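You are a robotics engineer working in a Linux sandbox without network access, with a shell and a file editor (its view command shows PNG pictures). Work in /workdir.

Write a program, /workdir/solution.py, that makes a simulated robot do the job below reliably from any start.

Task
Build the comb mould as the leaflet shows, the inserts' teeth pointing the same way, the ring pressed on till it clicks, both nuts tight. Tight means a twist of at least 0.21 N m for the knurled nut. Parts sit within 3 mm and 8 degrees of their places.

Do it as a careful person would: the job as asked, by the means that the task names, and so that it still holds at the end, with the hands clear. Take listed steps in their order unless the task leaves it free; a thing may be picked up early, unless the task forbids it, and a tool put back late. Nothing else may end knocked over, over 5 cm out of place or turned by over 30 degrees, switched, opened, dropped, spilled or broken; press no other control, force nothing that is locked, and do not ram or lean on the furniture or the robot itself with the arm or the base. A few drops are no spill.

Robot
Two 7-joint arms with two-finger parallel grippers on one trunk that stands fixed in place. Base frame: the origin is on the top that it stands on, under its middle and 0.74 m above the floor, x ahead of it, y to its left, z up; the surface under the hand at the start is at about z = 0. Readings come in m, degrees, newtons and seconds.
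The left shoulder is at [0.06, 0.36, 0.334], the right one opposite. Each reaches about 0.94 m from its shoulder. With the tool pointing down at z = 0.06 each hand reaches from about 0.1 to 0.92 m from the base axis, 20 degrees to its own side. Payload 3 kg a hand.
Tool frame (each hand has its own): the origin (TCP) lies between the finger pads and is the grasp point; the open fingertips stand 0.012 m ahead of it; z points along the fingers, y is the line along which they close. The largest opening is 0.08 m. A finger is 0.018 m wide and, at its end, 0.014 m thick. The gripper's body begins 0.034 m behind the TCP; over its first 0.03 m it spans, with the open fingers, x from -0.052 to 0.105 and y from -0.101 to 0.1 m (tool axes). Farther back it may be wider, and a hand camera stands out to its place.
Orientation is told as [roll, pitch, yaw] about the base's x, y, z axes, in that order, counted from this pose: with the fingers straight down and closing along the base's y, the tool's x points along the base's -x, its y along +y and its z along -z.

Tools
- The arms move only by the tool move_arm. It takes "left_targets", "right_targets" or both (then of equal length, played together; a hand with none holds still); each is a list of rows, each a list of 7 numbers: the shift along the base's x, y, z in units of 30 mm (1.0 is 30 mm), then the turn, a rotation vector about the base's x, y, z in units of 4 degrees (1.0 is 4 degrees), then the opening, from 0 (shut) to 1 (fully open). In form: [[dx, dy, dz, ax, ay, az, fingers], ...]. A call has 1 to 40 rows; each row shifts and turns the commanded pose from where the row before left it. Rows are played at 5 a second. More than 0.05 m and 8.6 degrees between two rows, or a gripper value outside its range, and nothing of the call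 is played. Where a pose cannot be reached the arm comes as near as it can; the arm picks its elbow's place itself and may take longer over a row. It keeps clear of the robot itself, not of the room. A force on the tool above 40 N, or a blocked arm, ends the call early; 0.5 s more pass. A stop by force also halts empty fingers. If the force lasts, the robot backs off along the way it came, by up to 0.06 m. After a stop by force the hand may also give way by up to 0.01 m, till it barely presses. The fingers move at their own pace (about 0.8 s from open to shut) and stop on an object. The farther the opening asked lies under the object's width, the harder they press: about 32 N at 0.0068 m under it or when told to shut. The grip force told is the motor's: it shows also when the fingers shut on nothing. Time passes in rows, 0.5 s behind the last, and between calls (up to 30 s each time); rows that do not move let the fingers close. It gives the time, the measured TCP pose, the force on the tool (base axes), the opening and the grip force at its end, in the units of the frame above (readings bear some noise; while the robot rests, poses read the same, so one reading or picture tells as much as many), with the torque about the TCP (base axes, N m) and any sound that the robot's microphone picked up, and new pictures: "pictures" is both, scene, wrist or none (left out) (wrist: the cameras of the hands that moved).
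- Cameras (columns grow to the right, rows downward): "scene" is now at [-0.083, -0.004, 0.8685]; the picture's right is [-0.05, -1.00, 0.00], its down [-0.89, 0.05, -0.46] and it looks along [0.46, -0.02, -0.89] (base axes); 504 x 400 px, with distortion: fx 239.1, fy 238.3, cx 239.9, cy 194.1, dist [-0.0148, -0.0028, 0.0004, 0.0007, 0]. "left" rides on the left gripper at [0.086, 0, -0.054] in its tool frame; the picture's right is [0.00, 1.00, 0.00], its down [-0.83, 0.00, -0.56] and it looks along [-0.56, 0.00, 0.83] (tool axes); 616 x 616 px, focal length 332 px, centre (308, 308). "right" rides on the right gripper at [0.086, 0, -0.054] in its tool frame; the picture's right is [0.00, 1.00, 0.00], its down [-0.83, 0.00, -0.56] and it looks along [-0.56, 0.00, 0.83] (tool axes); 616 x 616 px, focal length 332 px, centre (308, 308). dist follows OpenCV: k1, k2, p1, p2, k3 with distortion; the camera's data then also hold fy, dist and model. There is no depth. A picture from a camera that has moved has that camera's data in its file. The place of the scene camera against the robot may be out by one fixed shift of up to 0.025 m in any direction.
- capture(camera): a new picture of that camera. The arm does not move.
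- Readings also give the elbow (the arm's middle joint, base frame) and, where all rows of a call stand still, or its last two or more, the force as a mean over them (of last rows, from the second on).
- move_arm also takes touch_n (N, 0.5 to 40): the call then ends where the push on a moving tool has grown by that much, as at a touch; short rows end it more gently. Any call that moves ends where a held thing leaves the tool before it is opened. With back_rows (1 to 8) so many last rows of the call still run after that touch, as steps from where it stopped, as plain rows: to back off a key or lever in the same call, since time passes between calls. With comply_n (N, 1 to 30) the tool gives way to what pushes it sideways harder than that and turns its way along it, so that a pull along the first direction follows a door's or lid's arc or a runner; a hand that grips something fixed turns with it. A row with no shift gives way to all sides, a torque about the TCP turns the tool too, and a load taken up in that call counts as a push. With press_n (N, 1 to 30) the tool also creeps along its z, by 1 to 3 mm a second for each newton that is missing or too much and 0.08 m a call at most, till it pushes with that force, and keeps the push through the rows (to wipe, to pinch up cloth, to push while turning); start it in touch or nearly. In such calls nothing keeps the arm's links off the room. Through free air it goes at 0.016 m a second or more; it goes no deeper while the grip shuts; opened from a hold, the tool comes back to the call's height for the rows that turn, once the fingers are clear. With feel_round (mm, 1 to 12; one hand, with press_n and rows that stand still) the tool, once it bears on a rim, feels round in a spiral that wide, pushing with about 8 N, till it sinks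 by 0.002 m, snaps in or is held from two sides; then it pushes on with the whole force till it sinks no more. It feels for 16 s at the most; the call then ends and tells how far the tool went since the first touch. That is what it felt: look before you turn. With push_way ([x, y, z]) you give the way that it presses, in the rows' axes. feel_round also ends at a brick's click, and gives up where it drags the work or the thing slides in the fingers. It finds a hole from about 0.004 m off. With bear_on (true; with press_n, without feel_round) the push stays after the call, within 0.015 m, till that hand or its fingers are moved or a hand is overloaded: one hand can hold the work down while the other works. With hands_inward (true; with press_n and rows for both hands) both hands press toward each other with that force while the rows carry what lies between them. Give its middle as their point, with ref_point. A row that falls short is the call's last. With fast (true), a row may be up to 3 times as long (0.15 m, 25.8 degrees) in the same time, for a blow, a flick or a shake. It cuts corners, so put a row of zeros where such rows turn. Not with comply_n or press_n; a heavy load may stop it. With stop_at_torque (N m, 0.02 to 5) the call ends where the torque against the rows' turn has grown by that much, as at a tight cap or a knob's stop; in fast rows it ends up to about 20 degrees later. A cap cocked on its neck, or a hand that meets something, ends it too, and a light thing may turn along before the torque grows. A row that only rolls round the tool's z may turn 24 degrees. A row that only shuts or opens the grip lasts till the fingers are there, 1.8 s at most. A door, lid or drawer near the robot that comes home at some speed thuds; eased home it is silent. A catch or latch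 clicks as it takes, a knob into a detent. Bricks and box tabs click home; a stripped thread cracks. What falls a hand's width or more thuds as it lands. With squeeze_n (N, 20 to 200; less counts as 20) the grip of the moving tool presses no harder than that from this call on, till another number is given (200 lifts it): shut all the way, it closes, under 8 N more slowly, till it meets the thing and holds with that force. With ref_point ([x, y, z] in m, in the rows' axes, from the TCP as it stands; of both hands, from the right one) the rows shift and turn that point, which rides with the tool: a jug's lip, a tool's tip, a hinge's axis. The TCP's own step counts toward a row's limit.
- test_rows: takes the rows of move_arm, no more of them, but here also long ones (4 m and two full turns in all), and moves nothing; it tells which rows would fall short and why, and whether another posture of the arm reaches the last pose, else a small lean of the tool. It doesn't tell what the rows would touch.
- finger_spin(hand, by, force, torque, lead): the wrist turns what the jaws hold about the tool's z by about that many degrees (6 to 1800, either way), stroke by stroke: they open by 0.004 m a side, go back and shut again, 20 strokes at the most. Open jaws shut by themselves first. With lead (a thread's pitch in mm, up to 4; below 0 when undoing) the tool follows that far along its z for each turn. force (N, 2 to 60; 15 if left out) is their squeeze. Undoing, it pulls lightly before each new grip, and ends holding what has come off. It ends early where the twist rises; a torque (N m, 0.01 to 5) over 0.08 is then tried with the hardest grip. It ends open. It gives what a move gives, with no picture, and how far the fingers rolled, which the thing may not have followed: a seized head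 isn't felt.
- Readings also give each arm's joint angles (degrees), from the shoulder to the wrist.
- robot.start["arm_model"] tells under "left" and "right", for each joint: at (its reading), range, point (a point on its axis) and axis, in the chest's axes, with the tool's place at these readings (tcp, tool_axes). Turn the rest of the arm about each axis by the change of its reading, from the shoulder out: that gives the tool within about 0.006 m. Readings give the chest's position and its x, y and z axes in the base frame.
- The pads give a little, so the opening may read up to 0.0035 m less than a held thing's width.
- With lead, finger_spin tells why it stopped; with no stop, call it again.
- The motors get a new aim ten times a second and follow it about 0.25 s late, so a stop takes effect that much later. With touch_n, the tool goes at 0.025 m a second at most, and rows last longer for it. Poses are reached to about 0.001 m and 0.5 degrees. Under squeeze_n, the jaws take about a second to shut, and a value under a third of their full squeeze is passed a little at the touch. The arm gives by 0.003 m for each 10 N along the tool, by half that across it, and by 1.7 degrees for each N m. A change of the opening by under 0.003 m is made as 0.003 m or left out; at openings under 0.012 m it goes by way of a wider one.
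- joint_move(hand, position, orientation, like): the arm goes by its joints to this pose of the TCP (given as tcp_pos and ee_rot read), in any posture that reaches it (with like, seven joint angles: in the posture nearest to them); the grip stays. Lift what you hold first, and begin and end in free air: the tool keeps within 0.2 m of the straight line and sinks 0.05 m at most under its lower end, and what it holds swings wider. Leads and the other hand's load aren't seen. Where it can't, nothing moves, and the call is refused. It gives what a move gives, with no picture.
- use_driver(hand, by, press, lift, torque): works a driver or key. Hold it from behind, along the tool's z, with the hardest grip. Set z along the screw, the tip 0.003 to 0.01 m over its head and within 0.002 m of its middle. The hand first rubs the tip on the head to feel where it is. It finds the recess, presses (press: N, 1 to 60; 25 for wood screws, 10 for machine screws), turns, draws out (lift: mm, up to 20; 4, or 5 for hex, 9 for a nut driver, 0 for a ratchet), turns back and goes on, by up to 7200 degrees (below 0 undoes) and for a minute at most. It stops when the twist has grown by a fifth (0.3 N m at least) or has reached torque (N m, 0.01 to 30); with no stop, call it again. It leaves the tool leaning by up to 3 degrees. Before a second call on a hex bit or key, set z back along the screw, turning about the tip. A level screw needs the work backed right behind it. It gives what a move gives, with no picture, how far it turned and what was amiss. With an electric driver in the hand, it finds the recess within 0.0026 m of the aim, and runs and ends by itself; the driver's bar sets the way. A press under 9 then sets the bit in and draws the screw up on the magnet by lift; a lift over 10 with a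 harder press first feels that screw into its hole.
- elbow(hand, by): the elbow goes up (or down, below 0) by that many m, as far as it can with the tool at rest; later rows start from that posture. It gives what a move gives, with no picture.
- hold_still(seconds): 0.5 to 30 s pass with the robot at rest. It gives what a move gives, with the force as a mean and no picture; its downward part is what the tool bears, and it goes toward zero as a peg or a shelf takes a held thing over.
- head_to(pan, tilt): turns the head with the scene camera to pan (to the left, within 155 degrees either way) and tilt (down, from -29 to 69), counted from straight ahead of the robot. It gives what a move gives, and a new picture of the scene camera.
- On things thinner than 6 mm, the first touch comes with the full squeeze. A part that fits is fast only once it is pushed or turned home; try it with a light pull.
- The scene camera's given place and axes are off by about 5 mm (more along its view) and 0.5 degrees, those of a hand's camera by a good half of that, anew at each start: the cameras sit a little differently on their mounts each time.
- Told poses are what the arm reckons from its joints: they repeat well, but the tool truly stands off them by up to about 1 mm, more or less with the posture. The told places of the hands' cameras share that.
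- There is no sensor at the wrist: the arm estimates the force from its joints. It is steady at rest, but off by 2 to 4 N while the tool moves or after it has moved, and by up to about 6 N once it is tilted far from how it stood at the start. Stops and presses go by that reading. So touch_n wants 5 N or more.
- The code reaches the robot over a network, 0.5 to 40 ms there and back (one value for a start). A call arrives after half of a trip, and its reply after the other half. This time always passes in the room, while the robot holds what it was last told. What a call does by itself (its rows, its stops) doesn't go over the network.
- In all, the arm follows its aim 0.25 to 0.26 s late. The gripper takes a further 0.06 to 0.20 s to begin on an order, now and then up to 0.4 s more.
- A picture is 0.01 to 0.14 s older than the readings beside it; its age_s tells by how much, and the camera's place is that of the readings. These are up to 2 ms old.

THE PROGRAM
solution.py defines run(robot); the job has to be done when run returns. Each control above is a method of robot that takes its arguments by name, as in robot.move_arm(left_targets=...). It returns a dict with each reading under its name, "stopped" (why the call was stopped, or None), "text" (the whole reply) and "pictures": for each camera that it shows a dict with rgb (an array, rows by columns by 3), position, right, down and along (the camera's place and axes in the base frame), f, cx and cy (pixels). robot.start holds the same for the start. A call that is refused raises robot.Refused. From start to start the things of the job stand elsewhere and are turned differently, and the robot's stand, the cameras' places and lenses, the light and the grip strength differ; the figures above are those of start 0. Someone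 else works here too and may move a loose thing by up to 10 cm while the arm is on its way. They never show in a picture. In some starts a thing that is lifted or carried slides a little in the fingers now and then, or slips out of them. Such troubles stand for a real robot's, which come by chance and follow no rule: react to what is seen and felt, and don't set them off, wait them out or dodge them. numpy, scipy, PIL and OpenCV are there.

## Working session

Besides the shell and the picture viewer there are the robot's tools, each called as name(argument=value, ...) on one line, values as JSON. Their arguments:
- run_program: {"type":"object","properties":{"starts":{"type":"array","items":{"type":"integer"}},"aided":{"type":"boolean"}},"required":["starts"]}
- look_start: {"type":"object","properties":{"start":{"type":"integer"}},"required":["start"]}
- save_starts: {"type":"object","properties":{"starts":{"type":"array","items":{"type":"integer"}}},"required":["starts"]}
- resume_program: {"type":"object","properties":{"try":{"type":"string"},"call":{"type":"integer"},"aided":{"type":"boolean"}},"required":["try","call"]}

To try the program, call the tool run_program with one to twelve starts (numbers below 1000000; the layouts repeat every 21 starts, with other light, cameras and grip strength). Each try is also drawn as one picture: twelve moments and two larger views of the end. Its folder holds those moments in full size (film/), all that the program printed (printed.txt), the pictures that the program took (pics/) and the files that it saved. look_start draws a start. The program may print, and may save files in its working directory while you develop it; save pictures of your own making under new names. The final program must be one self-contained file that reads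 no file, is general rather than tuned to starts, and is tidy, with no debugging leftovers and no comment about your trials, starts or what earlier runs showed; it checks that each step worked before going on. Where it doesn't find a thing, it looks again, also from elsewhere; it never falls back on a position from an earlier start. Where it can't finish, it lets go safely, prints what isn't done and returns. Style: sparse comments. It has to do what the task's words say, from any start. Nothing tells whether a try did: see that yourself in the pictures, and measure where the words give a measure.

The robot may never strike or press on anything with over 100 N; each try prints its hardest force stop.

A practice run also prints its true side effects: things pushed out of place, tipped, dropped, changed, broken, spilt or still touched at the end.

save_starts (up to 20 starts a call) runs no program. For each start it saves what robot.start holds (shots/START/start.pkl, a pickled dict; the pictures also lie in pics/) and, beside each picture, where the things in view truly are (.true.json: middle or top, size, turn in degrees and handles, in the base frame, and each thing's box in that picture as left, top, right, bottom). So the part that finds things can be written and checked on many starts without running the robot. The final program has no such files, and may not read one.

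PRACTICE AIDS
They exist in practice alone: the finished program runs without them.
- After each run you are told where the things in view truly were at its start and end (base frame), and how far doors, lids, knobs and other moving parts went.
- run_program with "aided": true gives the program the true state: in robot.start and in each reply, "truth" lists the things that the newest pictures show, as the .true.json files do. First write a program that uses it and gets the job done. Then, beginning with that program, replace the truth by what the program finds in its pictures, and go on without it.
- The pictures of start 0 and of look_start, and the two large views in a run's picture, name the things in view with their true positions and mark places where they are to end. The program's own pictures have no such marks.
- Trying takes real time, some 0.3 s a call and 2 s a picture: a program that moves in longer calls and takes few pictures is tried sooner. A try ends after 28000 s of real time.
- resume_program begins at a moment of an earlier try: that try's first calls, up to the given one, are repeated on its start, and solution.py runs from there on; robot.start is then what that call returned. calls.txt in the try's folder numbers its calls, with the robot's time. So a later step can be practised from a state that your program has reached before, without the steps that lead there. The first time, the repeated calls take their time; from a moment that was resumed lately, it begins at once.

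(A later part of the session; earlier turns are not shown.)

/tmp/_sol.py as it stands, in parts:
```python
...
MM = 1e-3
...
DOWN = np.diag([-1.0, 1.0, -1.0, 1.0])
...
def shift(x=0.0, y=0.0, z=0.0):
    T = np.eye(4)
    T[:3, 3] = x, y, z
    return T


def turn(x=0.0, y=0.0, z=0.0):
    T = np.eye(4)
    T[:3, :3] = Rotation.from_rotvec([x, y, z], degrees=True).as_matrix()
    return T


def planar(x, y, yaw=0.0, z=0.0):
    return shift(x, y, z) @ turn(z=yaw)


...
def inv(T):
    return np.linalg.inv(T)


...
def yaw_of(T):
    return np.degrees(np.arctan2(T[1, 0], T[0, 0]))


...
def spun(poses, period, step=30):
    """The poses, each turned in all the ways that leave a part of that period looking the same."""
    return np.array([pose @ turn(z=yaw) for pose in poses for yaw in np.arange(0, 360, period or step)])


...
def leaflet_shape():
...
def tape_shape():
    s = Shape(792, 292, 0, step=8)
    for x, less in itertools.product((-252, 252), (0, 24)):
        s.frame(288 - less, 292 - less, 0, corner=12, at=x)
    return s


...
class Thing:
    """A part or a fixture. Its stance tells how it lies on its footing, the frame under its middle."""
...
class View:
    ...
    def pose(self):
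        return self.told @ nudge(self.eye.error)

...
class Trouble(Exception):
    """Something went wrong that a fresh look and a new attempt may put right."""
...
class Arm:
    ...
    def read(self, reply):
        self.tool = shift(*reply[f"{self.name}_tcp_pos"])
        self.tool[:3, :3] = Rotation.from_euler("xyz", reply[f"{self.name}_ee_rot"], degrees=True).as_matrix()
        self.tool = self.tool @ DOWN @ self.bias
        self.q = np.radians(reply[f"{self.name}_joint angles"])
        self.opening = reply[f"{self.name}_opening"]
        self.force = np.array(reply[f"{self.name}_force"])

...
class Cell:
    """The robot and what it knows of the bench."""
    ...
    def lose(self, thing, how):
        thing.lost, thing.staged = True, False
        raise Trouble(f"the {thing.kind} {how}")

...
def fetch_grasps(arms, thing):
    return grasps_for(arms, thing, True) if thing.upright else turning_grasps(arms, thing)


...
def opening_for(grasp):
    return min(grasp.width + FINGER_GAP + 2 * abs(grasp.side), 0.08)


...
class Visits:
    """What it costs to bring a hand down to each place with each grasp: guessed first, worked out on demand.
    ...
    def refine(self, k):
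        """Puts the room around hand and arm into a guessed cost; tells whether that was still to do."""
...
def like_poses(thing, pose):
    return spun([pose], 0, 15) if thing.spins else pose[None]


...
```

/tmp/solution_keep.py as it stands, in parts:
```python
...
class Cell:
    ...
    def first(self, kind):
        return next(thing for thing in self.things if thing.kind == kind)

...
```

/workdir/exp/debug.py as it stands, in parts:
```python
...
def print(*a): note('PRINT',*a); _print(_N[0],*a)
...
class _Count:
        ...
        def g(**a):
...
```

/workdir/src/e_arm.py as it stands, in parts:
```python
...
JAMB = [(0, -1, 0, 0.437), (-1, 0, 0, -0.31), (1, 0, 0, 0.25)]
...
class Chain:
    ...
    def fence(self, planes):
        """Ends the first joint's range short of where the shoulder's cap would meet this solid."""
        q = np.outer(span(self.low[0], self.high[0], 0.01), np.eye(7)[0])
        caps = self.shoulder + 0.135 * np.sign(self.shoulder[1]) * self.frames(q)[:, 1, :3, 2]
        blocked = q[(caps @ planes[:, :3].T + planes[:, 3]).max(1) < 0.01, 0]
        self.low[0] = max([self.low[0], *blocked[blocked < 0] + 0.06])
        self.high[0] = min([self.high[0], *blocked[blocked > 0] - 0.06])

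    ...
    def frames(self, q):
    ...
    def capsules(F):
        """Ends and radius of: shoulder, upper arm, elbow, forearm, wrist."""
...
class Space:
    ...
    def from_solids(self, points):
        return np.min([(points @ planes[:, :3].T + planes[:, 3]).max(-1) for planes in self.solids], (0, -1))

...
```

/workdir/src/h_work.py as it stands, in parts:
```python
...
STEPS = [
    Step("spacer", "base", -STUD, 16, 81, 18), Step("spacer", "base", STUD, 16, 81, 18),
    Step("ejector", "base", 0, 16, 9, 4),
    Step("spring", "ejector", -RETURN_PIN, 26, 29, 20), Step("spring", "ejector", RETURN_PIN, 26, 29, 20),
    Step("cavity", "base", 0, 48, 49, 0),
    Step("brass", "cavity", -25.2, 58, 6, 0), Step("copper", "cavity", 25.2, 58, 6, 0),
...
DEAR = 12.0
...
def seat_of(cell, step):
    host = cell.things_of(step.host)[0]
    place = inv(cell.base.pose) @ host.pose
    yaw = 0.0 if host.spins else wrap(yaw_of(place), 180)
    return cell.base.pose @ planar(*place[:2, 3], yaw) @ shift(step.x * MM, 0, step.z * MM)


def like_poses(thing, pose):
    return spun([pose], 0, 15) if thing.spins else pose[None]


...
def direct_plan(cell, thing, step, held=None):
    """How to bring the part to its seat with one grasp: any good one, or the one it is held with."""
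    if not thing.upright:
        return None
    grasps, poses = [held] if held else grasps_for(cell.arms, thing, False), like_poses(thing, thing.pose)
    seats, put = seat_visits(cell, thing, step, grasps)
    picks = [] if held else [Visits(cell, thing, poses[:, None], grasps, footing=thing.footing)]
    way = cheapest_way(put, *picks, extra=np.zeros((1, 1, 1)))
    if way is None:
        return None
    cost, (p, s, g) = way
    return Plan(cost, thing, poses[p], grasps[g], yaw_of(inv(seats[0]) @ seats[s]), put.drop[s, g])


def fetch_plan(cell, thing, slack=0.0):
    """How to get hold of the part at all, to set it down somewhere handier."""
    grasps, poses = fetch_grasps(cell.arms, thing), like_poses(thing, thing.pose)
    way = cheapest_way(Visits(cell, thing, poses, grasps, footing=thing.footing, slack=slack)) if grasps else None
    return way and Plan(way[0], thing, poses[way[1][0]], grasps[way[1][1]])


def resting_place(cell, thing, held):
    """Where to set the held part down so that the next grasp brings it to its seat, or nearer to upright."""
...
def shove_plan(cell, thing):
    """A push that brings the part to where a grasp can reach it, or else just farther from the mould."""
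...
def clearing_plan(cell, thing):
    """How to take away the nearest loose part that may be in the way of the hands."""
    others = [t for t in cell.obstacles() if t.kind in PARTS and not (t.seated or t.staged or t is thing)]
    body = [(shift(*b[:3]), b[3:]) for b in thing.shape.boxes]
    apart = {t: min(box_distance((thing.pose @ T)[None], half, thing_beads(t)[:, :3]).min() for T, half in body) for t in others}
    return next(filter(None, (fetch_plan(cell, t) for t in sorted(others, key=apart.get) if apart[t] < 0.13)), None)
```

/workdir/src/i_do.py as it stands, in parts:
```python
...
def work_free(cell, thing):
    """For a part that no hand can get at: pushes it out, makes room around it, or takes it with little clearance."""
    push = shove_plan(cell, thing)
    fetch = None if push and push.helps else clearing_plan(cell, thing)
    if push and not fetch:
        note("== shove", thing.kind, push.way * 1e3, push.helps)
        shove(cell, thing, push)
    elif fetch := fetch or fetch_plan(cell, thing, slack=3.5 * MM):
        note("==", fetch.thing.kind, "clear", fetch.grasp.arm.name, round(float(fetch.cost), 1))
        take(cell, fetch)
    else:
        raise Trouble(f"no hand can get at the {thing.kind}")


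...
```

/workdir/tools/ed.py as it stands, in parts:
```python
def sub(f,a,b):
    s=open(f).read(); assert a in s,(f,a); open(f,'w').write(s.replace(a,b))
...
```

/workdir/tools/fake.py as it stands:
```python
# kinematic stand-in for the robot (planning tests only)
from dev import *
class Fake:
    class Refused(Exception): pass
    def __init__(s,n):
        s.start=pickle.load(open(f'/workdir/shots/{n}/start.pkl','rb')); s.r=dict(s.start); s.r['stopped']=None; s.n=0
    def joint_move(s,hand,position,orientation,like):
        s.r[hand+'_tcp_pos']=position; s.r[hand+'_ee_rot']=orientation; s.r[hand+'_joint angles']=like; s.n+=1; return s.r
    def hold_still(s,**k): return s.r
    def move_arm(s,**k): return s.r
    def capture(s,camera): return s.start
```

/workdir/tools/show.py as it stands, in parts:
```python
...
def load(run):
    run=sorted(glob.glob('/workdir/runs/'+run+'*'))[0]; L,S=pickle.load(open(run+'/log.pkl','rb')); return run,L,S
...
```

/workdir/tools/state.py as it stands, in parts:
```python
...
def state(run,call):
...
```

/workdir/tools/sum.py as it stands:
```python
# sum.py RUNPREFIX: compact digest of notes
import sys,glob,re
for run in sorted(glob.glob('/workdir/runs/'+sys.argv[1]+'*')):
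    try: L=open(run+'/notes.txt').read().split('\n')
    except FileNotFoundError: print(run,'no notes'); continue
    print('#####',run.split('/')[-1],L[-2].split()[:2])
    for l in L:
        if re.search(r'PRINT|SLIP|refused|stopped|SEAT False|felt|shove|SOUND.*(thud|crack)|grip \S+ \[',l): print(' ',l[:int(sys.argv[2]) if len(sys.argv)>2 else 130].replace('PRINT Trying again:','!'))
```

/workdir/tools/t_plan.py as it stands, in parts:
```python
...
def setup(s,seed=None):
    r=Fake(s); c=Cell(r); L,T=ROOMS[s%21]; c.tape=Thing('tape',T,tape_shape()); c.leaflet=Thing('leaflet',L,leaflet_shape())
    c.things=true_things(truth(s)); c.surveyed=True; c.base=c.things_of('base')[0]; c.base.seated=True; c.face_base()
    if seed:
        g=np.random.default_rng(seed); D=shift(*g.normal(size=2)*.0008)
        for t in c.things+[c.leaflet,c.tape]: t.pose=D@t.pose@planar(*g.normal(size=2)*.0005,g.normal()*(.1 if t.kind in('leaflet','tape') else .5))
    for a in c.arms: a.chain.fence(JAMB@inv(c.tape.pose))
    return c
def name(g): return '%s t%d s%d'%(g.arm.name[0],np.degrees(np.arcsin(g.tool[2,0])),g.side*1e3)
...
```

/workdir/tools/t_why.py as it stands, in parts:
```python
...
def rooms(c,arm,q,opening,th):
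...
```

```bash
cd /workdir/tools; python sum.py 049 | grep -v DEVIATES | grep -v "no hand can" | head -90; cat t_hard.py state.py t_why.py t_plan.py
```

```text
##### 049_start168 ['847', '1537s']
  90 157s felt [-0.6 -0.2 -0.6] ): it sank and bears again, or i
  125 204s felt [-0.4  1.  -0.6] ): it sank and bears again, or i
  847 1537s PRINT The mould is built.
##### 049_start169 ['1012', '1789s']
  195 282s felt [ 0.2 -1.9 -0.3] : it sank and bears again, or is
  271 370s felt [-0.8  0.2  0.2] : it sank and bears again, or is
  297 394s ! the brass isn't where it was.
  309 415s SEAT False (191.6 28.1 -57.1|-0.0 0.0 -33.7)
  375 501s felt [-0.3 -0.3  0.2] : it sank and bears again, or is
  493 638s stopped joint_move {} stopped (left hand): the held thing left the tool; the commanded pose is now the measured one [24.9
  493 638s SLIP at [730.9 172.2  80.2] in base [-161.9  234.1   80.2] 638
  493 638s ! the top slipped out.
  504 655s SEAT False (188.8 -257.0 -64.0|-0.0 0.0 -32.0)
  579 757s stopped joint_move {} stopped (left hand): the held thing left the tool; the commanded pose is now the measured one [23.8
  579 757s SLIP at [612.   95.   66.7] in base [-81.6 116.6  66.8] 757
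  579 757s ! the sprue slipped out.
  706 988s SEAT False (-84.1 122.5 -68.0|-55.2 44.9 90.2)
  735 1064s SEAT False (2.6 -120.9 -73.1|0.0 0.0 90.6)
  1012 1789s PRINT The mould is built.
##### 049_start172 ['963', '1769s']
  294 426s felt [-0.4  0.4  0.2] ): it sank and bears again, or i
  513 692s ! the sprue isn't where it was.
  524 708s SEAT False (-191.7 267.0 -50.1|53.1 -172.0 0.0)
  674 1013s SEAT False (-304.7 -31.7 -68.1|-18.7 61.0 30.6)
  702 1087s SEAT False (-296.2 -26.2 -73.3|-0.0 -0.0 31.3)
  963 1769s PRINT The mould is built.
##### 049_start173 ['798', '1444s']
  145 221s felt [-0.3 -0.8 -0.9] : it sank and bears again, or is
  256 375s felt [-2.2  0.4 -0.4] : it sank and bears again, or is
  398 564s felt [-0.9  0.8  0.8] : it sank and bears again, or is
  435 611s felt [-0.2  0.2  0.1] : it sank and bears again, or is
  624 844s felt [-0.9  0.5  7.6] : it sank and bears again, or is
  798 1444s PRINT The mould is built.
##### 049_start175 ['435', '675s']
  125 216s felt [ 0.1 -2.9 -0.3] 
  156 255s grip 0.92 [-2.   4.5  0. ] (-1.8 -0.1 4.3|0.0 -0.4 0.0)
  164 272s felt [-1.6 -0.3 -0.5] ): it sank and bears again, or i
  278 416s felt [ 0.6 -1.2 -0.3] ): it sank and bears again, or i
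  309 450s stopped joint_move {} stopped (right hand): the held thing left the tool; the commanded pose is now the measured one [7.7
  309 450s SLIP at [457.2 -45.9  70.7] in base [   6.1 -132.3   70.8] 450
  309 450s ! the brass slipped out.
  326 479s SEAT False (32.1 -141.3 -58.0|0.0 0.0 -99.0)
  435 675s PRINT Not done: bush, top, sprue, ring, nut, nut.
##### 049_start176 ['837', '1508s']
  273 390s == shove cavity [  1.8 -35.    0. ] True
  298 451s SEAT False (-240.6 60.5 -48.6|0.0 -0.0 13.0)
  837 1508s PRINT The mould is built.
##### 049_start180 ['794', '1398s']
  103 171s felt [-0.3 -0.8 -0.7] : it sank and bears again, or is
  365 498s felt [-1.3  0.3  0.5] : it sank and bears again, or is
  435 577s stopped joint_move {} stopped (left hand): the held thing left the tool; the commanded pose is now the measured one [60.6
  435 577s SLIP at [ 353.  -190.5   55.6] in base [ -28.3 -354.3   55.7] 577
  435 577s ! the bush slipped out.
  447 597s SEAT False (-100.9 -360.1 -64.0|0.0 -0.0 -8.6)
  584 774s felt [-1.8 -2.   1.7] ): it sank and bears again, or i
  794 1398s PRINT The mould is built.
##### 049_start181 ['940', '1740s']
  96 169s felt [-0.2  0.7 -0.9] : it sank and bears again, or is
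  154 245s felt [ 0.5  0.2 -0.7] ): it sank and bears again, or i
  525 706s ! the sprue isn't where it was.
  628 895s SEAT False (-48.6 288.9 -68.0|-5.6 62.8 9.1)
  660 980s SEAT False (-23.5 151.4 -73.5|0.0 -0.0 131.9)
  734 1092s SEAT False (0.3 -2.1 0.0|-1.5 -0.1 -5.3)
  940 1740s PRINT The mould is built.
##### 049_start182 ['918', '1585s']
  177 258s grip 0.92 [0.5 3.5 0. ] (0.6 -0.1 3.3|-0.0 -0.3 -0.1)
  440 588s stopped joint_move {} stopped (right hand): the held thing left the tool; the commanded pose is now the measured one [6.5
  440 588s SLIP at [472.9 -38.8  67.5] in base [ 24.2 -98.4  67.2] 588
  440 588s ! the copper slipped out.
  458 615s SEAT False (-3.1 -108.9 -58.3|-0.0 0.0 46.1)
  503 701s felt [-1.  -0.3  0.7] ): it sank and bears again, or i
  629 847s grip 0.91 [0.5 4.5 0. ] (0.5 0.0 4.3|0.2 -0.1 0.1)
  918 1585s PRINT The mould is built.
##### 049_start183 ['849', '1451s']
  264 359s == shove cavity [-35.   -1.3   0. ] True
  281 400s SEAT False (174.8 -88.2 -47.9|0.0 0.0 -1.0)
  578 748s stopped joint_move {} stopped (right hand): the held thing left the tool; the commanded pose is now the measured one [-0.
  578 748s SLIP at [308.9  67.4  46.1] in base [ 110.7 -144.6   46.3] 748
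  578 748s ! the ring slipped out.
  610 802s stopped move_arm {} stopped in row 4 (left hand): the held thing left the tool; the commanded pose is now the measured on
  610 802s SLIP at [306.9  69.1  44.5] in base [ 108.5 -146.6   44.3] 802
  610 802s ! the ring slipped out.
  849 1451s PRINT The mould is built.
##### 049_start186 ['808', '1452s']
  350 486s stopped joint_move {} stopped (right hand): the held thing left the tool; the commanded pose is now the measured one [7.9
  350 486s SLIP at [357.7  97.4  45.4] in base [-179.8   52.3   45.9] 486
  350 486s ! the copper slipped out.
  364 512s SEAT False (-203.1 55.5 -56.6|0.0 -0.0 93.0)
  808 1452s PRINT The mould is built.
from state import *
from t_why import rooms
np.set_printoptions(precision=1,suppress=True,linewidth=170)
def hard(run,call):
    d=pickle.load(open(glob.glob('/workdir/runs/%s*/stock_%04d.pkl'%(run,call))[0],'rb'))
    S=pickle.load(open(glob.glob('/workdir/runs/%s*/log.pkl'%run)[0],'rb'))[1]
    c,step=state(run,max(k for k in S if k<call))
    k,p,st,lost=d['after'][0]; th=[t for t in c.things if t.lost and t.kind==k][0]; th.pose,th.stance,th.lost=p,st,False
    for a in c.arms: a.park()
    return c,step,th
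CASES=[('042_start45',302),('042_start46',273),('042_start54',285),('042_start57',887),('042_start63',415)]
def explain(c,th,G,P,top=4,**k):
    V=Visits(c,th,P,G,footing=th.footing); R=[]
    for k in np.argwhere(np.isfinite(V.cost)):
        k=tuple(k); g=V.grasps[k[-1]]
        r=rooms(c,g.arm,V.q[k],opening_for(g),th)
        R.append((r[0][1],name(g),round(yaw_of(inv(c.base.pose)@V.tools[k]@DOWN)),r))
    print('  grasps',len(G),'reachable',len(R))
    for r in sorted(R,key=lambda r:-r[0])[:top]: print('  ',*r[1:])
if __name__=='__main__':
  for run,call in CASES:
    c,step,th=hard(run,call); print(run,th.kind,(inv(c.base.pose)@th.footing)[:3,3]*1e3,c.base.pose[:2,3],round(yaw_of(c.base.pose)))
    explain(c,th,fetch_grasps(c.arms,th),like_poses(th,th.pose))
from t_plan import *
def state(run,call):
    run=sorted(glob.glob('/workdir/runs/'+run+'*'))[0]; S=pickle.load(open(run+'/log.pkl','rb'))[1][call]
    s=int(run.split('start')[-1]); r=Fake(s%21); r.start['arm_model']=S['model']; c=Cell(r); T=[]
    c.tape=Thing('tape',S['tape'],tape_shape()); c.leaflet=Thing('leaflet',S['leaflet'],leaflet_shape()); c.surveyed=True
    for k,p,st,se,m in S['things']:
        t=Thing(k,p,stance=st); t.seated=se; c.things.append(t); t.lost=m
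        if k=='base': c.base=t
    for a in c.arms: a.chain.fence(JAMB@inv(c.tape.pose))
    return c,STEPS[S['step']]
from t_plan import *
def rooms(c,arm,q,opening,th):
    F=arm.chain.frames(q); out={}
    other=c.other(arm)
    clouds=dict(post=POST,oped=other.chain.pedestal,oarm=other.chain.beads(other.rest)[len(other.chain.pedestal):],own=arm.chain.pedestal,leaf=thing_beads(c.leaflet))
    for t in c.things:
        if t is not th: clouds[t.kind+str(id(t)%10)]=thing_beads(t)
    for n,cl in clouds.items():
        for k,(a,b,r) in enumerate(arm.chain.capsules(F)):
            if k>=(7 if n=='own' else 2): out[n,'c%d'%k]=(segment_distance(a,b,cl[:,:3])-cl[:,3]).min()-r
        for k,(T,h) in enumerate(hand_boxes(opening)):
            out[n,'h%d'%k]=(box_distance(F[:,7]@T,h,cl[:,:3])-cl[:,3]).min()
    return [(k,round(float(v)*1e3)) for k,v in sorted(out.items(),key=lambda x:x[1])[:3]]
def why(s,kind,xy,top=8):
    c=setup(s); th=min([t for t in c.things if t.kind==kind],key=lambda t:np.linalg.norm(t.pose[:2,3]-xy))
    print(s,kind,th.pose[:2,3]*1e3,round(yaw_of(th.pose)))
    G=[g for g in grasps_for(c.arms,th,True) if not g.side]; P=like_poses(th,th.pose); V=Visits(c,th,P,G); R=[]
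    for k in np.argwhere(np.isfinite(V.cost)):
        k=tuple(k); g=V.grasps[k[-1]]
        r=rooms(c,g.arm,V.q[k],opening_for(g),th)
        R.append((r[0][1],name(g),round(yaw_of(V.tools[k]@DOWN)),r))
    for r in sorted(R,key=lambda r:-r[0])[:top]: print('  ',*r[1:])
    return c,th
if __name__=='__main__':
    why(0,'copper',(.143,.202)); why(10,'ring',(.15,-.28))
from fake import *
ROOMS=pickle.load(open('/workdir/shots/rooms.pkl','rb'))
def setup(s,seed=None):
    r=Fake(s); c=Cell(r); L,T=ROOMS[s%21]; c.tape=Thing('tape',T,tape_shape()); c.leaflet=Thing('leaflet',L,leaflet_shape())
    c.things=true_things(truth(s)); c.surveyed=True; c.base=c.things_of('base')[0]; c.base.seated=True; c.face_base()
    if seed:
        g=np.random.default_rng(seed); D=shift(*g.normal(size=2)*.0008)
        for t in c.things+[c.leaflet,c.tape]: t.pose=D@t.pose@planar(*g.normal(size=2)*.0005,g.normal()*(.1 if t.kind in('leaflet','tape') else .5))
    for a in c.arms: a.chain.fence(JAMB@inv(c.tape.pose))
    return c
def name(g): return '%s t%d s%d'%(g.arm.name[0],np.degrees(np.arcsin(g.tool[2,0])),g.side*1e3)
if __name__=='__main__':
  for s in sys.argv[1:]:
    c=setup(*map(int,s.split(':'))); out='';t0=time.time()
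    for step in STEPS:
        T=[t for t in c.things if t.kind==step.kind and not t.seated]; seat=seat_of(c,step)
        if not T: th=Thing(step.kind,seat); c.things.append(th); th.seated=True; continue
        th=T[0]; t1=time.time()
        p=direct_plan(c,th,step)
        if not p or p.cost>DEAR:
            f=fetch_plan(c,th)
            out+=' [%s %s'%(step.kind[:4],th.pose[:2,3])+(' (%.1f)'%p.cost if p else '')
            if not f:
                try: _,hp,g,w=shove_plan(c,th); out+="" if hp else " BLIND"; out+=' SHOVE %s %s'%(name(g),w); th.pose=shift(*w)@th.pose; f=fetch_plan(c,th)
                except TypeError: pass
            if f:
                out+=' %s %.1f'%(name(f.grasp),f.cost); g=f.grasp._replace(side=0); th.pose=f.pose
                th.pose=resting_place(c,th,g); out+=' -> %s'%th.pose[:2,3]
                p=direct_plan(c,th,step)
            else: out+=' NOFETCH'; p=None
            out+=']'
        if p: out+=' %s:%s%.1f'%(step.kind[:4],p.grasp.arm.name[0],p.cost)+('d%d'%(p.drop*1e3) if p.drop else '')
        else: out+=' NONE'
        if time.time()-t1>6: out+='(%ds)'%(time.time()-t1)
        th.pose=seat; th.seated=True
    print(s,out,round(time.time()-t0),flush=True)
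```

```bash
cd /workdir/tools; cat > t_tmp.py <<'E'
from state import *
from t_why import rooms
np.set_printoptions(precision=1,suppress=True,linewidth=170)
S=pickle.load(open('/workdir/runs/049_start175/log.pkl','rb'))[1]
print(sorted(S))
c,step=state('049_start175',max(S))
th=[t for t in c.things if t.kind=='bush' and not t.seated][0]
print(th.pose[:3,3]*1e3,(inv(c.tape.pose)@th.pose)[:3,3]*1e3,(inv(c.leaflet.pose)@th.pose)[:3,3]*1e3, c.leaflet.pose[:3,3]*1e3,yaw_of(c.leaflet.pose),c.tape.pose[:3,3]*1e3,yaw_of(c.tape.pose))
c0=setup(7); print(c0.leaflet.pose[:3,3]*1e3,yaw_of(c0.leaflet.pose),c0.tape.pose[:3,3]*1e3,yaw_of(c0.tape.pose))
for cc in (c,c0):
  th=max([t for t in cc.things if t.kind=='bush' and not t.seated],key=lambda t:t.pose[0,3])
  print([np.degrees([a.chain.low[0],a.chain.high[0]]) for a in cc.arms])
  G=[g for g in fetch_grasps(cc.arms,th) if not g.side]; P=like_poses(th,th.pose)
  V=Visits(cc,th,P,G); R=[]
  for k in np.argwhere(np.isfinite(V.cost)):
    k=tuple(k); g=V.grasps[k[-1]]
    r=rooms(cc,g.arm,V.q[k],opening_for(g),th); sp=V.spaces[g.arm]
    F=g.arm.chain.frames(V.q[k])
    sol=[round(1e3*(sp.from_solids(np.stack([a,b],1))-r_).min()) for a,b,r_ in g.arm.chain.capsules(F)]
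    V.refine(k)
    R.append((r[0][1],name(g),round(yaw_of(V.tools[k]@DOWN)),round(V.cost[k],1),r,sol,np.degrees(V.q[k][1]).round()))
  print(len(G),len(R))
  for r in sorted(R,key=lambda r:-r[0])[:12]: print('  ',*r[1:])
E
python t_tmp.py; grep -n "bush" ../runs/049_start175/notes.txt | head -20 | cut -c1-200
```

```text
[60, 97, 132, 174, 211, 248, 288, 309, 362, 398, 434]
[900.3 226.2   0. ] [368.7 192.4  -1.6] [398.  -60.2  -1.3] [504.2 298.4   0.5] -1.7169979772145796 [531.4  34.3   0.7] -0.07270241153396327
[502.6 298.4   1. ] -1.7048258442592787 [529.7  35.1   0.5] -0.046179025930878845
[array([-160.,  160.]), array([-160.,  160.])]
36 72
   l t35 s0 -150 inf [(('leaf', 'c6'), -3), (('leaf', 'c4'), 3), (('leaf', 'c7'), 6)] [28, 83, 30, 13, 0, 33, 2, 3, 58, 32] [  15.   76.   -7.   51.  -33.   32. -109.]
   l t45 s0 -150 inf [(('leaf', 'c4'), -4), (('leaf', 'c7'), -1), (('leaf', 'c5'), 5)] [28, 83, 38, 22, -5, 3, 3, -2, 40, 20] [ 17.  75. -11.  55. -51.  28. -91.]
   l t35 s0 -150 inf [(('leaf', 'c6'), -5), (('leaf', 'c4'), 2), (('leaf', 'c7'), 5)] [28, 77, 23, 3, -2, 32, 4, 1, 63, 37] [  15.   77.   -7.   48.  -32.   33. -111.]
   l t45 s0 -150 inf [(('leaf', 'c4'), -6), (('leaf', 'c7'), -3), (('leaf', 'c5'), 4)] [28, 83, 32, 14, -8, 2, 5, -5, 45, 25] [ 17.  76. -11.  52. -50.  28. -93.]
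   l t-33 s0 30 inf [(('leaf', 'c6'), -7), (('leaf', 'c3'), 2), (('leaf', 'c4'), 4)] [28, 74, 20, -1, 0, 38, 5, 3, 67, 96] [ 14.  78.  -6.  46. -29.  35.  66.]
   l t52 s0 -135 inf [(('leaf', 'c3'), -7), (('leaf', 'c2'), 29), (('sprue4', 'c5'), 34)] [29, 76, 28, -10, 37, 39, 51, 40, 55, 39] [ 19.  83. -10.  40. -54.  47. -79.]
   l t52 s0 -150 inf [(('leaf', 'c5'), -10), (('leaf', 'c4'), -2), (('leaf', 'c7'), 1)] [28, 83, 41, 22, -3, -12, 22, 0, 33, 14] [ 18.  75. -12.  55. -65.  28. -77.]
   l t-33 s0 30 inf [(('leaf', 'c3'), -12), (('leaf', 'c6'), -10), (('leaf', 'c4'), 3)] [28, 61, 12, -14, -2, 37, 7, 1, 72, 101] [ 14.  80.  -6.  42. -28.  36.  64.]
   l t52 s0 -150 inf [(('leaf', 'c5'), -12), (('leaf', 'c4'), -5), (('leaf', 'c7'), -2)] [28, 83, 35, 15, -7, -14, 17, -4, 35, 19] [ 18.  76. -12.  53. -63.  28. -79.]
   l t25 s0 -150 inf [(('leaf', 'c3'), -13), (('leaf', 'c6'), -11), (('leaf', 'c2'), 13)] [28, 62, 12, -15, 9, 59, 6, 12, 78, 47] [  13.   80.   -4.   40.  -19.   43. -124.]
   l t45 s0 -135 inf [(('leaf', 'c3'), -13), (('leaf', 'c2'), 24), (('leaf', 'c4'), 36)] [29, 69, 23, -16, 34, 49, 36, 37, 60, 43] [ 18.  83.  -9.  38. -45.  46. -87.]
   l t52 s0 -135 inf [(('leaf', 'c3'), -18), (('leaf', 'c2'), 23), (('sprue4', 'c5'), 32)] [29, 68, 19, -18, 33, 36, 46, 36, 55, 36] [ 19.  85. -10.  36. -53.  47. -81.]
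[array([-160.,  160.]), array([-160.,  160.])]
36 67
   l t45 s0 -144 6.4 [(('leaf', 'c4'), 12), (('leaf', 'c7'), 15), (('leaf', 'c3'), 19)] [29, 83, 38, 13, 10, 20, 16, 13, 47, 25] [ 18.  76. -10.  52. -50.  34. -88.]
   l t45 s0 -144 6.1 [(('leaf', 'c4'), 10), (('leaf', 'c3'), 11), (('leaf', 'c7'), 13)] [29, 77, 32, 5, 7, 18, 12, 10, 52, 29] [ 17.  78. -10.  49. -49.  34. -90.]
   l t35 s0 -144 8.7 [(('leaf', 'c3'), 8), (('leaf', 'c6'), 9), (('leaf', 'c4'), 15)] [29, 77, 28, 3, 12, 44, 7, 15, 63, 35] [  16.   77.   -7.   47.  -34.   37. -105.]
   l t52 s0 -144 8.4 [(('leaf', 'c5'), 7), (('leaf', 'c4'), 13), (('leaf', 'c7'), 16)] [29, 83, 42, 13, 12, 7, 34, 15, 42, 20] [ 19.  76. -11.  52. -61.  34. -77.]
   l t52 s0 -144 7.7 [(('leaf', 'c5'), 4), (('leaf', 'c4'), 10), (('leaf', 'c7'), 13)] [29, 83, 36, 6, 9, 4, 29, 12, 42, 24] [ 18.  78. -11.  50. -60.  34. -79.]
   l t35 s0 -144 inf [(('leaf', 'c3'), -3), (('leaf', 'c6'), 6), (('leaf', 'c4'), 14)] [29, 67, 21, -7, 10, 42, 9, 13, 68, 40] [  15.   79.   -7.   44.  -33.   38. -106.]
   l t-33 s0 36 inf [(('leaf', 'c3'), -9), (('leaf', 'c6'), 3), (('leaf', 'c4'), 15)] [29, 63, 17, -13, 11, 47, 9, 14, 72, 100] [ 15.  80.  -6.  42. -30.  40.  71.]
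   l t35 s0 -159 inf [(('leaf', 'c6'), -24), (('leaf', 'c4'), -17), (('leaf', 'c7'), -14)] [28, 83, 33, 27, -19, 17, -6, -16, 51, 29] [  15.   73.   -8.   57.  -31.   23. -119.]
   l t25 s0 -159 inf [(('leaf', 'c6'), -25), (('leaf', 'c4'), 1), (('leaf', 'c7'), 6)] [28, 83, 20, 7, -4, 50, -1, -1, 72, 45] [  13.   76.   -4.   49.  -17.   35. -135.]
   l t35 s0 -159 inf [(('leaf', 'c6'), -25), (('leaf', 'c4'), -17), (('leaf', 'c7'), -14)] [28, 83, 27, 18, -20, 17, -3, -17, 56, 35] [  14.   75.   -8.   54.  -30.   24. -121.]
   l t-33 s0 36 inf [(('leaf', 'c3'), -25), (('leaf', 'c6'), -1), (('leaf', 'c2'), 8)] [29, 51, 7, -28, 9, 46, 11, 12, 76, 105] [ 14.  83.  -6.  37. -29.  42.  69.]
   l t25 s0 -159 inf [(('leaf', 'c6'), -26), (('leaf', 'c3'), -6), (('leaf', 'c4'), 1)] [28, 70, 12, -7, -5, 49, 3, -2, 71, 51] [  12.   79.   -4.   44.  -16.   37. -136.]
12:60 81s recognise bush [('+', 0.77, 0, [900, 225, 0]), ('+', 0.71, 0, [709, 31, 0]), ('', 0.55, 0, [252, -28, 0]), ('', 0.5, 0, [253, -199, 0])]
134:398 598s checkpoint bush
135:398 598s == bush direct right 2.6 0
137:414 615s see bush 0.81 [710.   30.9  -0. ]
145:434 642s checkpoint bush
146:434 642s PRINT Trying again: no hand can get at the bush.
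147:434 642s checkpoint bush
148:434 642s PRINT Trying again: no hand can get at the bush.
149:434 642s checkpoint bush
150:434 642s PRINT Trying again: no hand can get at the bush.
151:434 642s checkpoint bush
152:434 642s PRINT Trying again: no hand can get at the bush.
153:434 642s checkpoint bush
154:434 642s PRINT Trying again: no hand can get at the bush.
155:434 642s checkpoint bush
156:434 642s PRINT Trying again: no hand can get at the bush.
157:434 642s checkpoint bush
158:434 642s PRINT Trying again: no hand can get at the bush.
159:434 642s checkpoint bush
160:434 642s PRINT Trying again: no hand can get at the bush.
```

```bash
cd /workdir/tools; cat ed.py plan_all.sh plan_some.sh; cat > /tmp/e.py <<'E'
from ed import *
sub('h_work','''def like_poses(thing, pose):
    return spun([pose], 0, 15) if thing.spins else pose[None]
''','''def like_poses(thing, step):
    return spun([thing.pose], 0, step) if thing.spins else thing.pose[None]
''')
sub('h_work','like_poses(thing, thing.pose)\n    seats','like_poses(thing, 15)\n    seats')
sub('h_work','like_poses(thing, thing.pose)\n    way','like_poses(thing, 4)\n    way')
sub('i_do','''raise Trouble(f"no hand can get at the {thing.kind}")''','''cell.lose(thing, "is where no hand can get at it")''')
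E
PYTHONPATH=. python /tmp/e.py; sed -i 's/like_poses(th,th.pose)/like_poses(th,4)/' *.py
sed -i "s|^    for a in c.arms: a.chain.fence(JAMB@inv(c.tape.pose))\n    return c|XX|" t_plan.py
python - <<'E'
s=open('t_plan.py').read()
s=s.replace("    for a in c.arms: a.chain.fence","        for t in c.things:\n            if t.spins: t.pose=t.pose@turn(z=g.uniform(0,360))\n    for a in c.arms: a.chain.fence")
open('t_plan.py','w').write(s)
E
time python t_tmp.py 2>&1 | cut -c1-150 | sed -n 4,10p; time python t_plan.py 7:1 7:2
```

```text
def sub(f,a,b):
    s=open(f).read(); assert a in s,(f,a); open(f,'w').write(s.replace(a,b))
def cut(f,a,b,new):
    s=open(f).read(); i=s.index(a); j=s.index(b,i) if b else len(s); open(f,'w').write(s[:i]+new+s[j:])
cd /workdir/tools; python -c "import dev"; (OMP_NUM_THREADS=1 python t_plan.py 0 1 2 3 4 5 6 7 8 9 10 > /tmp/p1.txt 2>&1 &  sleep 2; OMP_NUM_THREADS=1 python t_plan.py 11 12 13 14 15 16 17 18 19 20 > /tmp/p2.txt 2>&1; wait); cat /tmp/p1.txt /tmp/p2.txt | sed -E 's/ [a-z]{3,4}:[lr][0-9.]+(t[0-9]+)?(d[0-9]+)?//g' | cut -c1-420
cd /workdir/tools; python -c "import dev"; A=("$@"); N=$((${#A[@]}/2))
(OMP_NUM_THREADS=1 python t_plan.py ${A[@]:0:$N} > /tmp/p1.txt 2>&1 &  sleep 2; OMP_NUM_THREADS=1 python t_plan.py ${A[@]:$N} > /tmp/p2.txt 2>&1; wait)
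python - <<'E'
import re
for l in open('/tmp/p1.txt').read().split('\n')+open('/tmp/p2.txt').read().split('\n'):
    if not l: continue
    if not re.match(r'[0-9]',l): print(l[:200]); continue
    out=[m for m in re.findall(r'\[[a-z]{3,4} \[.*?\]\]|\[[a-z]{3,4} \[[^\]]*\] NOFETCH\]',l) if 'SHOVE' in m or 'NOF' in m or float(re.findall(r'([0-9.]+) ->',m)[0])>3.5]
    print(l.split()[0],*[re.sub(r' ->.*','',o) for o in out],*[m for m in re.findall(r'[a-z]{3,4}:[lr][0-9.]+\S*',l) if float(re.findall(r':[lr]([0-9.]+)',m)[0])>8],'NONE'*('NONE' in l))
E
[array([-160.,  160.]), array([-160.,  160.])]
Traceback (most recent call last):
  File "/workdir/tools/t_tmp.py", line 13, in <module>
    G=[g for g in fetch_grasps(cc.arms,th) if not g.side]; P=like_poses(th,4)
                                                             ~~~~~~~~~~^^^^^^
  File "/tmp/_sol.py", line 1644, in like_poses
    return spun([pose], 0, 15) if thing.spins else pose[None]
7:1  spac:l3.0 spac:r2.9 ejec:r2.9 cavi:r1.7 bras:l2.8 copp:l2.8 bush:r2.5 [bush [0.9  0.23] l t52 s-9 11.2 -> [ 0.49 -0.06]] bush:l2.8 top:r1.8 spru:l3.5 [ring [ 0.82 -0.03] r t14 s0 1.0 -> [ 0.45 -0.06]] ring:l2.5 nut:r1.8 [nut [ 0.9  -0.11] r t35 s0 1.5 -> [ 0.49 -0.06]] nut:l2.0 7
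7:2  spac:l3.0 spac:r2.9 ejec:r2.9 cavi:r1.7 bras:l2.8 copp:l2.8 bush:r2.5 [bush [0.9  0.23] l t45 s0 6.2 -> [ 0.49 -0.07]] bush:l2.8 top:r1.8 spru:l3.5 [ring [ 0.82 -0.03] r t14 s0 1.0 -> [ 0.45 -0.07]] ring:l2.5 nut:r1.8 [nut [ 0.9  -0.11] r t35 s0 1.5 -> [ 0.49 -0.07]] nut:l2.1 6Traceback (most recent call last):
  File "/tmp/e.py", line 2, in <module>
    sub('h_work','''def like_poses(thing, pose):
    ~~~^^^^^^^^^^^^^^^^^^^^^^^^^^^^^^^^^^^^^^^^^
        return spun([pose], 0, 15) if thing.spins else pose[None]
        ^^^^^^^^^^^^^^^^^^^^^^^^^^^^^^^^^^^^^^^^^^^^^^^^^^^^^^^^^
    ''','''def like_poses(thing, step):
    ^^^^^^^^^^^^^^^^^^^^^^^^^^^^^^^^^^^
        return spun([thing.pose], 0, step) if thing.spins else thing.pose[None]
        ^^^^^^^^^^^^^^^^^^^^^^^^^^^^^^^^^^^^^^^^^^^^^^^^^^^^^^^^^^^^^^^^^^^^^^^
    ''')
    ^^^^
  File "/workdir/tools/ed.py", line 2, in sub
    s=open(f).read(); assert a in s,(f,a); open(f,'w').write(s.replace(a,b))
      ~~~~^^^
FileNotFoundError: [Errno 2] No such file or directory: 'h_work'

real	0m0.470s
user	0m0.592s
sys	0m0.049s

real	0m13.620s
user	0m13.611s
sys	0m0.180s
```

```bash
cd /workdir/tools; sed -i "s|sub('h_work'|sub('../src/h_work.py'|; s|sub('i_do'|sub('../src/i_do.py'|" /tmp/e.py; PYTHONPATH=. python /tmp/e.py
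cat > t_full.py <<'E'
# t_full.py L:seed ... : offline plan from the surveyed states of real runs
from t_plan import *
import t_plan
def first_states():
    try: return pickle.load(open('/workdir/shots/first.pkl','rb'))
    except FileNotFoundError: pass
    out={}
    for run in sorted(glob.glob('/workdir/runs/0[2-9]*')):
        try: S=pickle.load(open(run+'/log.pkl','rb'))[1]
        except Exception: continue
        if not S: continue
        s=S[min(S)]
        if s['step']==0 and len(s['things'][0])==5 and len(s['things'])==17 and not any(t[4] for t in s['things']): out.setdefault(int(run.split('start')[-1])%21,[]).append(s)
    pickle.dump(out,open('/workdir/shots/first.pkl','wb')); return out
FIRST=first_states()
def setup(L,seed=0):
    g=np.random.default_rng(seed); S=FIRST[L][seed%len(FIRST[L])]
    r=Fake(L); r.start['arm_model']=S['model']; c=Cell(r)
    c.tape=Thing('tape',S['tape'],tape_shape()); c.leaflet=Thing('leaflet',S['leaflet'],leaflet_shape()); c.surveyed=True
    for k,p,st,se,m in S['things']:
        t=Thing(k,p); t.seated=se; c.things.append(t)
        if k=='base': c.base=t
    if seed>=len(FIRST[L]):
        D=shift(*g.normal(size=2)*.0008)
        for t in c.things+[c.leaflet,c.tape]: t.pose=D@t.pose@planar(*g.normal(size=2)*.0005,g.normal()*(.1 if t.kind in('leaflet','tape') else .5))
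        for t in c.things:
            if t.spins: t.pose=t.pose@turn(z=g.uniform(0,360))
    for a in c.arms: a.chain.fence(JAMB@inv(c.tape.pose))
    return c
def play(c,steps=STEPS):
    out=''
    for step in steps:
        T=[t for t in c.things if t.kind==step.kind and not t.seated]; seat=seat_of(c,step)
        for _ in range(5):
            p=min(filter(None,(direct_plan(c,t,step) for t in T)),key=lambda p:p.cost,default=None); f=None
            if p is None or p.cost>DEAR and not p.thing.staged:
                f=min(filter(None,(fetch_plan(c,t) for t in T)),key=lambda p:p.cost,default=None)
            if p and not f:
                if p.cost>8: out+=' %s:%.0f'%(step.kind,p.cost)
                th=p.thing; break
            if not f:
                th=T[0]; push=shove_plan(c,th); f=None if push and push.helps else clearing_plan(c,th)
                if push and not f: out+=' SHOVE(%s %.0f)'%(th.kind,push.cost); th.pose=shift(*push.way)@th.pose; continue
                out+=' CLEAR' if f else ' SLACK'; f=f or fetch_plan(c,th,slack=3.5*MM)
                if not f: out+=' NONE(%s)'%th.kind; break
            if f.cost>4: out+=' [%s %s %.0f]'%(f.thing.kind,name(f.grasp),f.cost)
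            f.thing.pose=f.pose; f.thing.pose=resting_place(c,f.thing,f.grasp._replace(side=0)); f.thing.staged=True
        else: out+=' LOOP(%s)'%step.kind; th=T[0]
        th.pose=seat; th.seated=True
    return out
if __name__=='__main__':
  for s in sys.argv[1:]:
    t0=time.time(); print(s,play(setup(*map(int,s.split(':')))),'%ds'%(time.time()-t0),flush=True)
E
python -c "
from t_full import *
print({k:len(v) for k,v in sorted(FIRST.items())})"; python t_tmp.py 2>&1 | cut -c1-150 | sed -n 4,10p
```

```text
{0: 6, 1: 2, 2: 3, 3: 3, 4: 4, 5: 2, 6: 3, 7: 4, 8: 6, 9: 3, 10: 2, 11: 3, 12: 3, 13: 3, 14: 5, 15: 4, 16: 4, 17: 5, 18: 3, 19: 4, 20: 4}
[array([-160.,  160.]), array([-160.,  160.])]
36 256
   l t45 s0 -144 6.4 [(('leaf', 'c4'), 13), (('leaf', 'c7'), 16), (('leaf', 'c3'), 16)] [28, 81, 36, 10, 11, 21, 17, 14, 47, 25] [ 18.  77. -10.  50. 
   l t52 s0 -140 inf [(('leaf', 'c3'), 10), (('leaf', 'c5'), 22), (('leaf', 'c4'), 25)] [29, 83, 38, 0, 24, 22, 42, 27, 48, 29] [ 19.  79. -11.  48. -
   l t45 s0 -144 inf [(('leaf', 'c3'), 8), (('leaf', 'c4'), 10), (('leaf', 'c7'), 13)] [28, 75, 30, 2, 8, 19, 12, 11, 52, 30] [ 17.  78. -10.  48. -48
   l t52 s0 -144 7.9 [(('leaf', 'c5'), 8), (('leaf', 'c4'), 14), (('leaf', 'c7'), 17)] [29, 83, 41, 11, 13, 8, 34, 16, 42, 21] [ 19.  77. -11.  51. -6
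   l t45 s0 -140 inf [(('leaf', 'c3'), 7), (('leaf', 'c4'), 24), (('leaf', 'c7'), 27)] [29, 78, 33, -2, 21, 33, 26, 24, 53, 33] [ 18.  79.  -9.  46. -
```

```bash
cd /workdir/tools; cat > full_all.sh <<'E'
cd /workdir/tools; python -c "import dev"; S="$@"
A=""; B=""; for L in $(seq 0 20); do for s in $S; do if [ $((L%2)) = 0 ]; then A="$A $L:$s"; else B="$B $L:$s"; fi; done; done
(OMP_NUM_THREADS=1 python t_full.py $A > /tmp/p1.txt 2>&1 & sleep 3; OMP_NUM_THREADS=1 python t_full.py $B > /tmp/p2.txt 2>&1; wait); cat /tmp/p1.txt /tmp/p2.txt | sort -n | grep -vE '^[0-9]+:[0-9]+ +[0-9]+s$'
E
time bash full_all.sh 0 1 11 12
```

```text
Still running in the background as job /tmp/bash_jobs.1000/2b095f89ccc6 (pid 11148).
```

```bash
cat /tmp/bash_jobs.1000/2b095f89ccc6/stdout /tmp/bash_jobs.1000/2b095f89ccc6/stderr
```

```text
0:1  SHOVE(cavity 3) SHOVE(copper 20) 40s
0:12  [copper l t52 s0 4] 13s
1:0  [top l t25 s9 5] 11s
1:1  [top l t25 s9 5] 14s
1:11  [top l t25 s0 4] 10s
1:12  [top l t25 s9 5] 14s
3:0  [copper r t-25 s0 5] [top l t25 s0 4] 10s
3:1  [copper r t-25 s0 5] [top l t25 s0 4] 10s
3:11  [copper r t-25 s9 5] [top l t25 s0 4] 10s
3:12  [copper r t-25 s9 5] 11s
7:0  [bush l t45 s0 6] 14s
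7:1  [bush l t45 s0 6] 14s
7:11  [bush l t45 s0 7] 16s
7:12  [bush l t35 s0 6] 16s
8:0  SHOVE(cavity 5) 39s
8:1  spring:9 SHOVE(cavity 4) 32s
8:11  SHOVE(cavity 4) 38s
8:12  SHOVE(cavity 4) 38s
10:0  [ring l t52 s0 5] 17s
10:1  [ring l t52 s0 5] 20s
10:11  [ring l t52 s0 5] 20s
10:12  bush:9 [ring l t52 s0 5] 14s
12:0  spacer:9 3s
12:1  spacer:9 3s
12:11  spacer:9 3s
12:12  spacer:9 3s
14:0  ring:8 22s
14:1  ring:8 21s
14:11  ring:8 21s
14:12  ring:9 20s
15:0  SHOVE(cavity 3) 19s
15:1  SHOVE(cavity 4) 19s
15:11  SHOVE(cavity 3) 21s
15:12  SHOVE(cavity 3) 21s

real	11m13.676s
user	19m1.158s
sys	0m3.061s
```

```bash
cd /workdir/runs; sed -n '/^51[0-9] /,/^71[0-9] /p' 049_start172/notes.txt | grep -v DEVIATES | cut -c1-260 | head -40; echo; sed -n '/^52[0-9] /,/^74[0-9] /p' 049_start181/notes.txt | grep -v DEVIATES | cut -c1-260 | head -50; cat ../tools/stock.py
```

```text
513 692s see sprue 0.36 [780.7 214.1  -0.7]
513 692s PRINT Trying again: the sprue isn't where it was.
513 692s checkpoint sprue
524 708s recognise sprue [('+', 0.71, 180, [706, 153, 0]), ('', 0.62, 180, [705, 153, 0]), ('', 0.62, 180, [705, 153, 0])]
524 708s SEAT False (-191.7 267.0 -50.1|53.1 -172.0 0.0)
524 708s == sprue fetch left 18.3 0
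531 744s see sprue 0.79 [705.7 153.5  23.6]
534 748s held 20.5 22
538 758s put down -0.234 [442.4 -25.   20.5]
541 762s checkpoint sprue
541 762s == sprue fetch left 9.9 -15
548 771s see sprue 0.66 [442.5 -25.5  19.7]
551 776s held 20.5 22
555 786s put down -0.129 [441.2 -25.    4.9]
558 790s checkpoint sprue
570 810s recognise sprue [('', 0.57, 63, [451, -25, 0]), ('', 0.47, 63, [451, -25, 0]), ('', 0.46, 63, [450, -25, 0])]
603 886s recognise sprue [('', 0.51, 63, [451, -25, 0]), ('', 0.51, 63, [451, -25, 0]), ('', 0.47, 89, [648, -160, 48])]
674 1013s recognise sprue [('+', 0.53, 63, [451, -25, 0]), ('', 0.44, 89, [252, 243, 0]), ('', 0.42, 63, [451, -24, 0])]
674 1013s SEAT False (-304.7 -31.7 -68.1|-18.7 61.0 30.6)
674 1013s == sprue fetch right 2 -14
681 1051s see sprue 0.72 [441.3 -25.3   5.1]
684 1055s held 20.5 22
688 1066s put down 0.188 [451.8 -25.    0. ]
691 1069s checkpoint sprue
702 1087s recognise sprue [('+', 0.79, 0, [451, -25, 0]), ('', 0.58, 180, [451, -24, 0]), ('', 0.47, 129, [452, -26, 0])]
702 1087s SEAT False (-296.2 -26.2 -73.3|-0.0 -0.0 31.3)
702 1087s == sprue direct right 3.2 0
712 1120s base 0.81 (0.2 -0.3 -0.2|0.0 0.0 0.0)

522 700s base 0.79 (0.2 -0.1 -0.3|-0.0 0.0 0.0)
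522 700s host 0.89 (-0.2 1.2 64.0|-0.0 0.0 -0.1)
525 706s see sprue 0.12 [ 654.3 -179.9   -0.2]
525 706s PRINT Trying again: the sprue isn't where it was.
525 706s checkpoint sprue
533 716s recognise sprue [('', 0.53, 63, [612, -234, 0]), ('', 0.53, 63, [612, -234, 0]), ('', 0.43, 63, [612, -234, 0])]
558 776s recognise sprue [('', 0.54, 63, [613, -234, 0]), ('', 0.48, 129, [587, -55, 0]), ('', 0.4, 63, [365, -122, 46])]
628 895s recognise sprue [('+', 0.56, 63, [613, -234, 0]), ('', 0.56, 63, [613, -234, 0]), ('', 0.41, 129, [350, -134, 48])]
628 895s SEAT False (-48.6 288.9 -68.0|-5.6 62.8 9.1)
628 895s == sprue fetch right 2.5 34
635 935s see sprue 0.55 [ 619.  -225.5    4.8]
638 939s held 20.5 22
642 952s put down 0.155 [ 498.3 -151.6    0. ]
645 955s checkpoint sprue
660 980s recognise sprue [('+', 0.76, 0, [499, -152, 0]), ('', 0.51, 180, [500, -151, 0]), ('', 0.46, 129, [501, -153, 0])]
660 980s SEAT False (-23.5 151.4 -73.5|0.0 -0.0 131.9)
660 980s == sprue direct right 3.3 0
670 1024s base 0.79 (0.2 0.0 -0.1|0.0 0.0 0.1)
670 1024s host 0.86 (-0.4 1.2 64.0|0.0 0.0 -0.1)
676 1029s see sprue 0.70 [ 499.5 -152.2    0.2]
679 1033s held 20.3 22
684 1039s base 0.78 (0.2 0.1 -0.2|-0.0 0.0 -0.0)
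684 1039s host 0.87 (-0.5 1.2 64.0|-0.0 0.0 -0.1)
684 1039s grip 0.64  (-0.5 0.0 0.2|0.0 0.3 0.0)
686 1042s down [-0.4  0.  -0.1] [-1.1 -2.5 -0.6]
696 1050s base 0.76 (0.0 0.3 -0.0|0.0 0.0 -0.0)
696 1050s host 0.89 (-0.6 1.3 64.0|0.0 0.0 -0.1)
696 1050s seen 0.77
696 1050s SEAT True (-0.0 0.3 -0.1|-0.1 -0.6 0.5)
696 1050s checkpoint ring
696 1050s == ring direct right 2.7 0
706 1058s base 0.77 (0.1 -0.2 0.2|-0.0 0.0 0.1)
706 1058s host 0.74 (-1.0 1.8 73.0|-0.0 0.0 0.5)
712 1064s see ring 0.81 [ 486.  -363.3    0. ]
715 1069s held 41.3 42
720 1074s base 0.76 (0.0 0.0 0.1|0.0 0.0 -0.0)
720 1074s host 0.75 (-1.1 1.8 73.0|0.0 0.0 0.6)
720 1074s grip 0.71  (-0.0 0.0 0.0|-0.0 -0.4 0.0)
722 1078s down [ 0.2 -0.5  2.6] [-1.8  0.3 -1.1]
723 1080s press 14 101 0
724 1083s SOUND ['heard: snap']
724 1083s press 22 98.9 1
734 1092s base 0.76 (-0.2 0.1 -0.2|-0.0 0.0 -0.0)
734 1092s host 0.36 (-1.0 1.4 73.0|-0.0 0.0 0.6)
734 1092s seen 0.74
734 1092s SEAT False (0.3 -2.1 0.0|-1.5 -0.1 -5.3)
734 1092s checkpoint ring
734 1092s == ring direct right 4.1 0
741 1105s see ring 0.78 [369.5 -67.   84.9]
from state import *
def load_stock(run,call):
    d=pickle.load(open(glob.glob('/workdir/runs/%s*/stock_%04d.pkl'%(run,call))[0],'rb')); V=[]
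    for p in d['views']:
        v=View.__new__(View); e=Eye(); e.error=p['error']; e.sighted=e.error.copy()
        v.eye,v.mount,v.told,v.focal,v.middle,v.radial=e,p['mount'],p['told'],p['focal'],p['middle'],[0,0]
        v.rgb=cv2.imdecode(p['jpg'],1); v.tool=v.told@inv(v.mount); v.blind=p['blind']; v.cached_field=None; V.append(v)
    O=[]
    for k,p,st,se in d['others']:
        t=Thing(k,p,leaflet_shape() if k=='leaflet' else None,st); t.seated=se; O.append(t)
    T={}
    for tr in d.get('truth',[]):
        for t in (tr['things'] if isinstance(tr,dict) else tr or []):
            if t['name'] in KIND: T[(KIND[t['name']],tuple(t['centre']))]=t
    return d,V,O,T
def sheet(items,cols=4,name='a'):
    while len(items)%cols: items.append(items[0]*0)
    im=np.vstack([np.hstack(items[i:i+cols]) for i in range(0,len(items),cols)]); cv2.imwrite('/workdir/v/%s.jpg'%name,im[...,::-1],[1,88])
if __name__=='__main__':
    I=[]
    for a in sys.argv[1:]:
        run,call=a.split(':'); d,V,O,T=load_stock(run,int(call))
        for k,p,st,lost in d['after'][:1]:
            t=Thing(k,p,stance=st); B=best_views(V,t,O,4)
            print(a,k,lost,[(x['centre'],x['tilt']) for (kk,_),x in T.items() if kk==k])
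            for v in B[:2]:
                uv=v.project(apply(t.pose,t.shape.rows[:,:3])); I.append(overlay(v,[t],380,r=np.ptp(uv,axis=0).max()/2+45,others=O))
    sheet(I)
```

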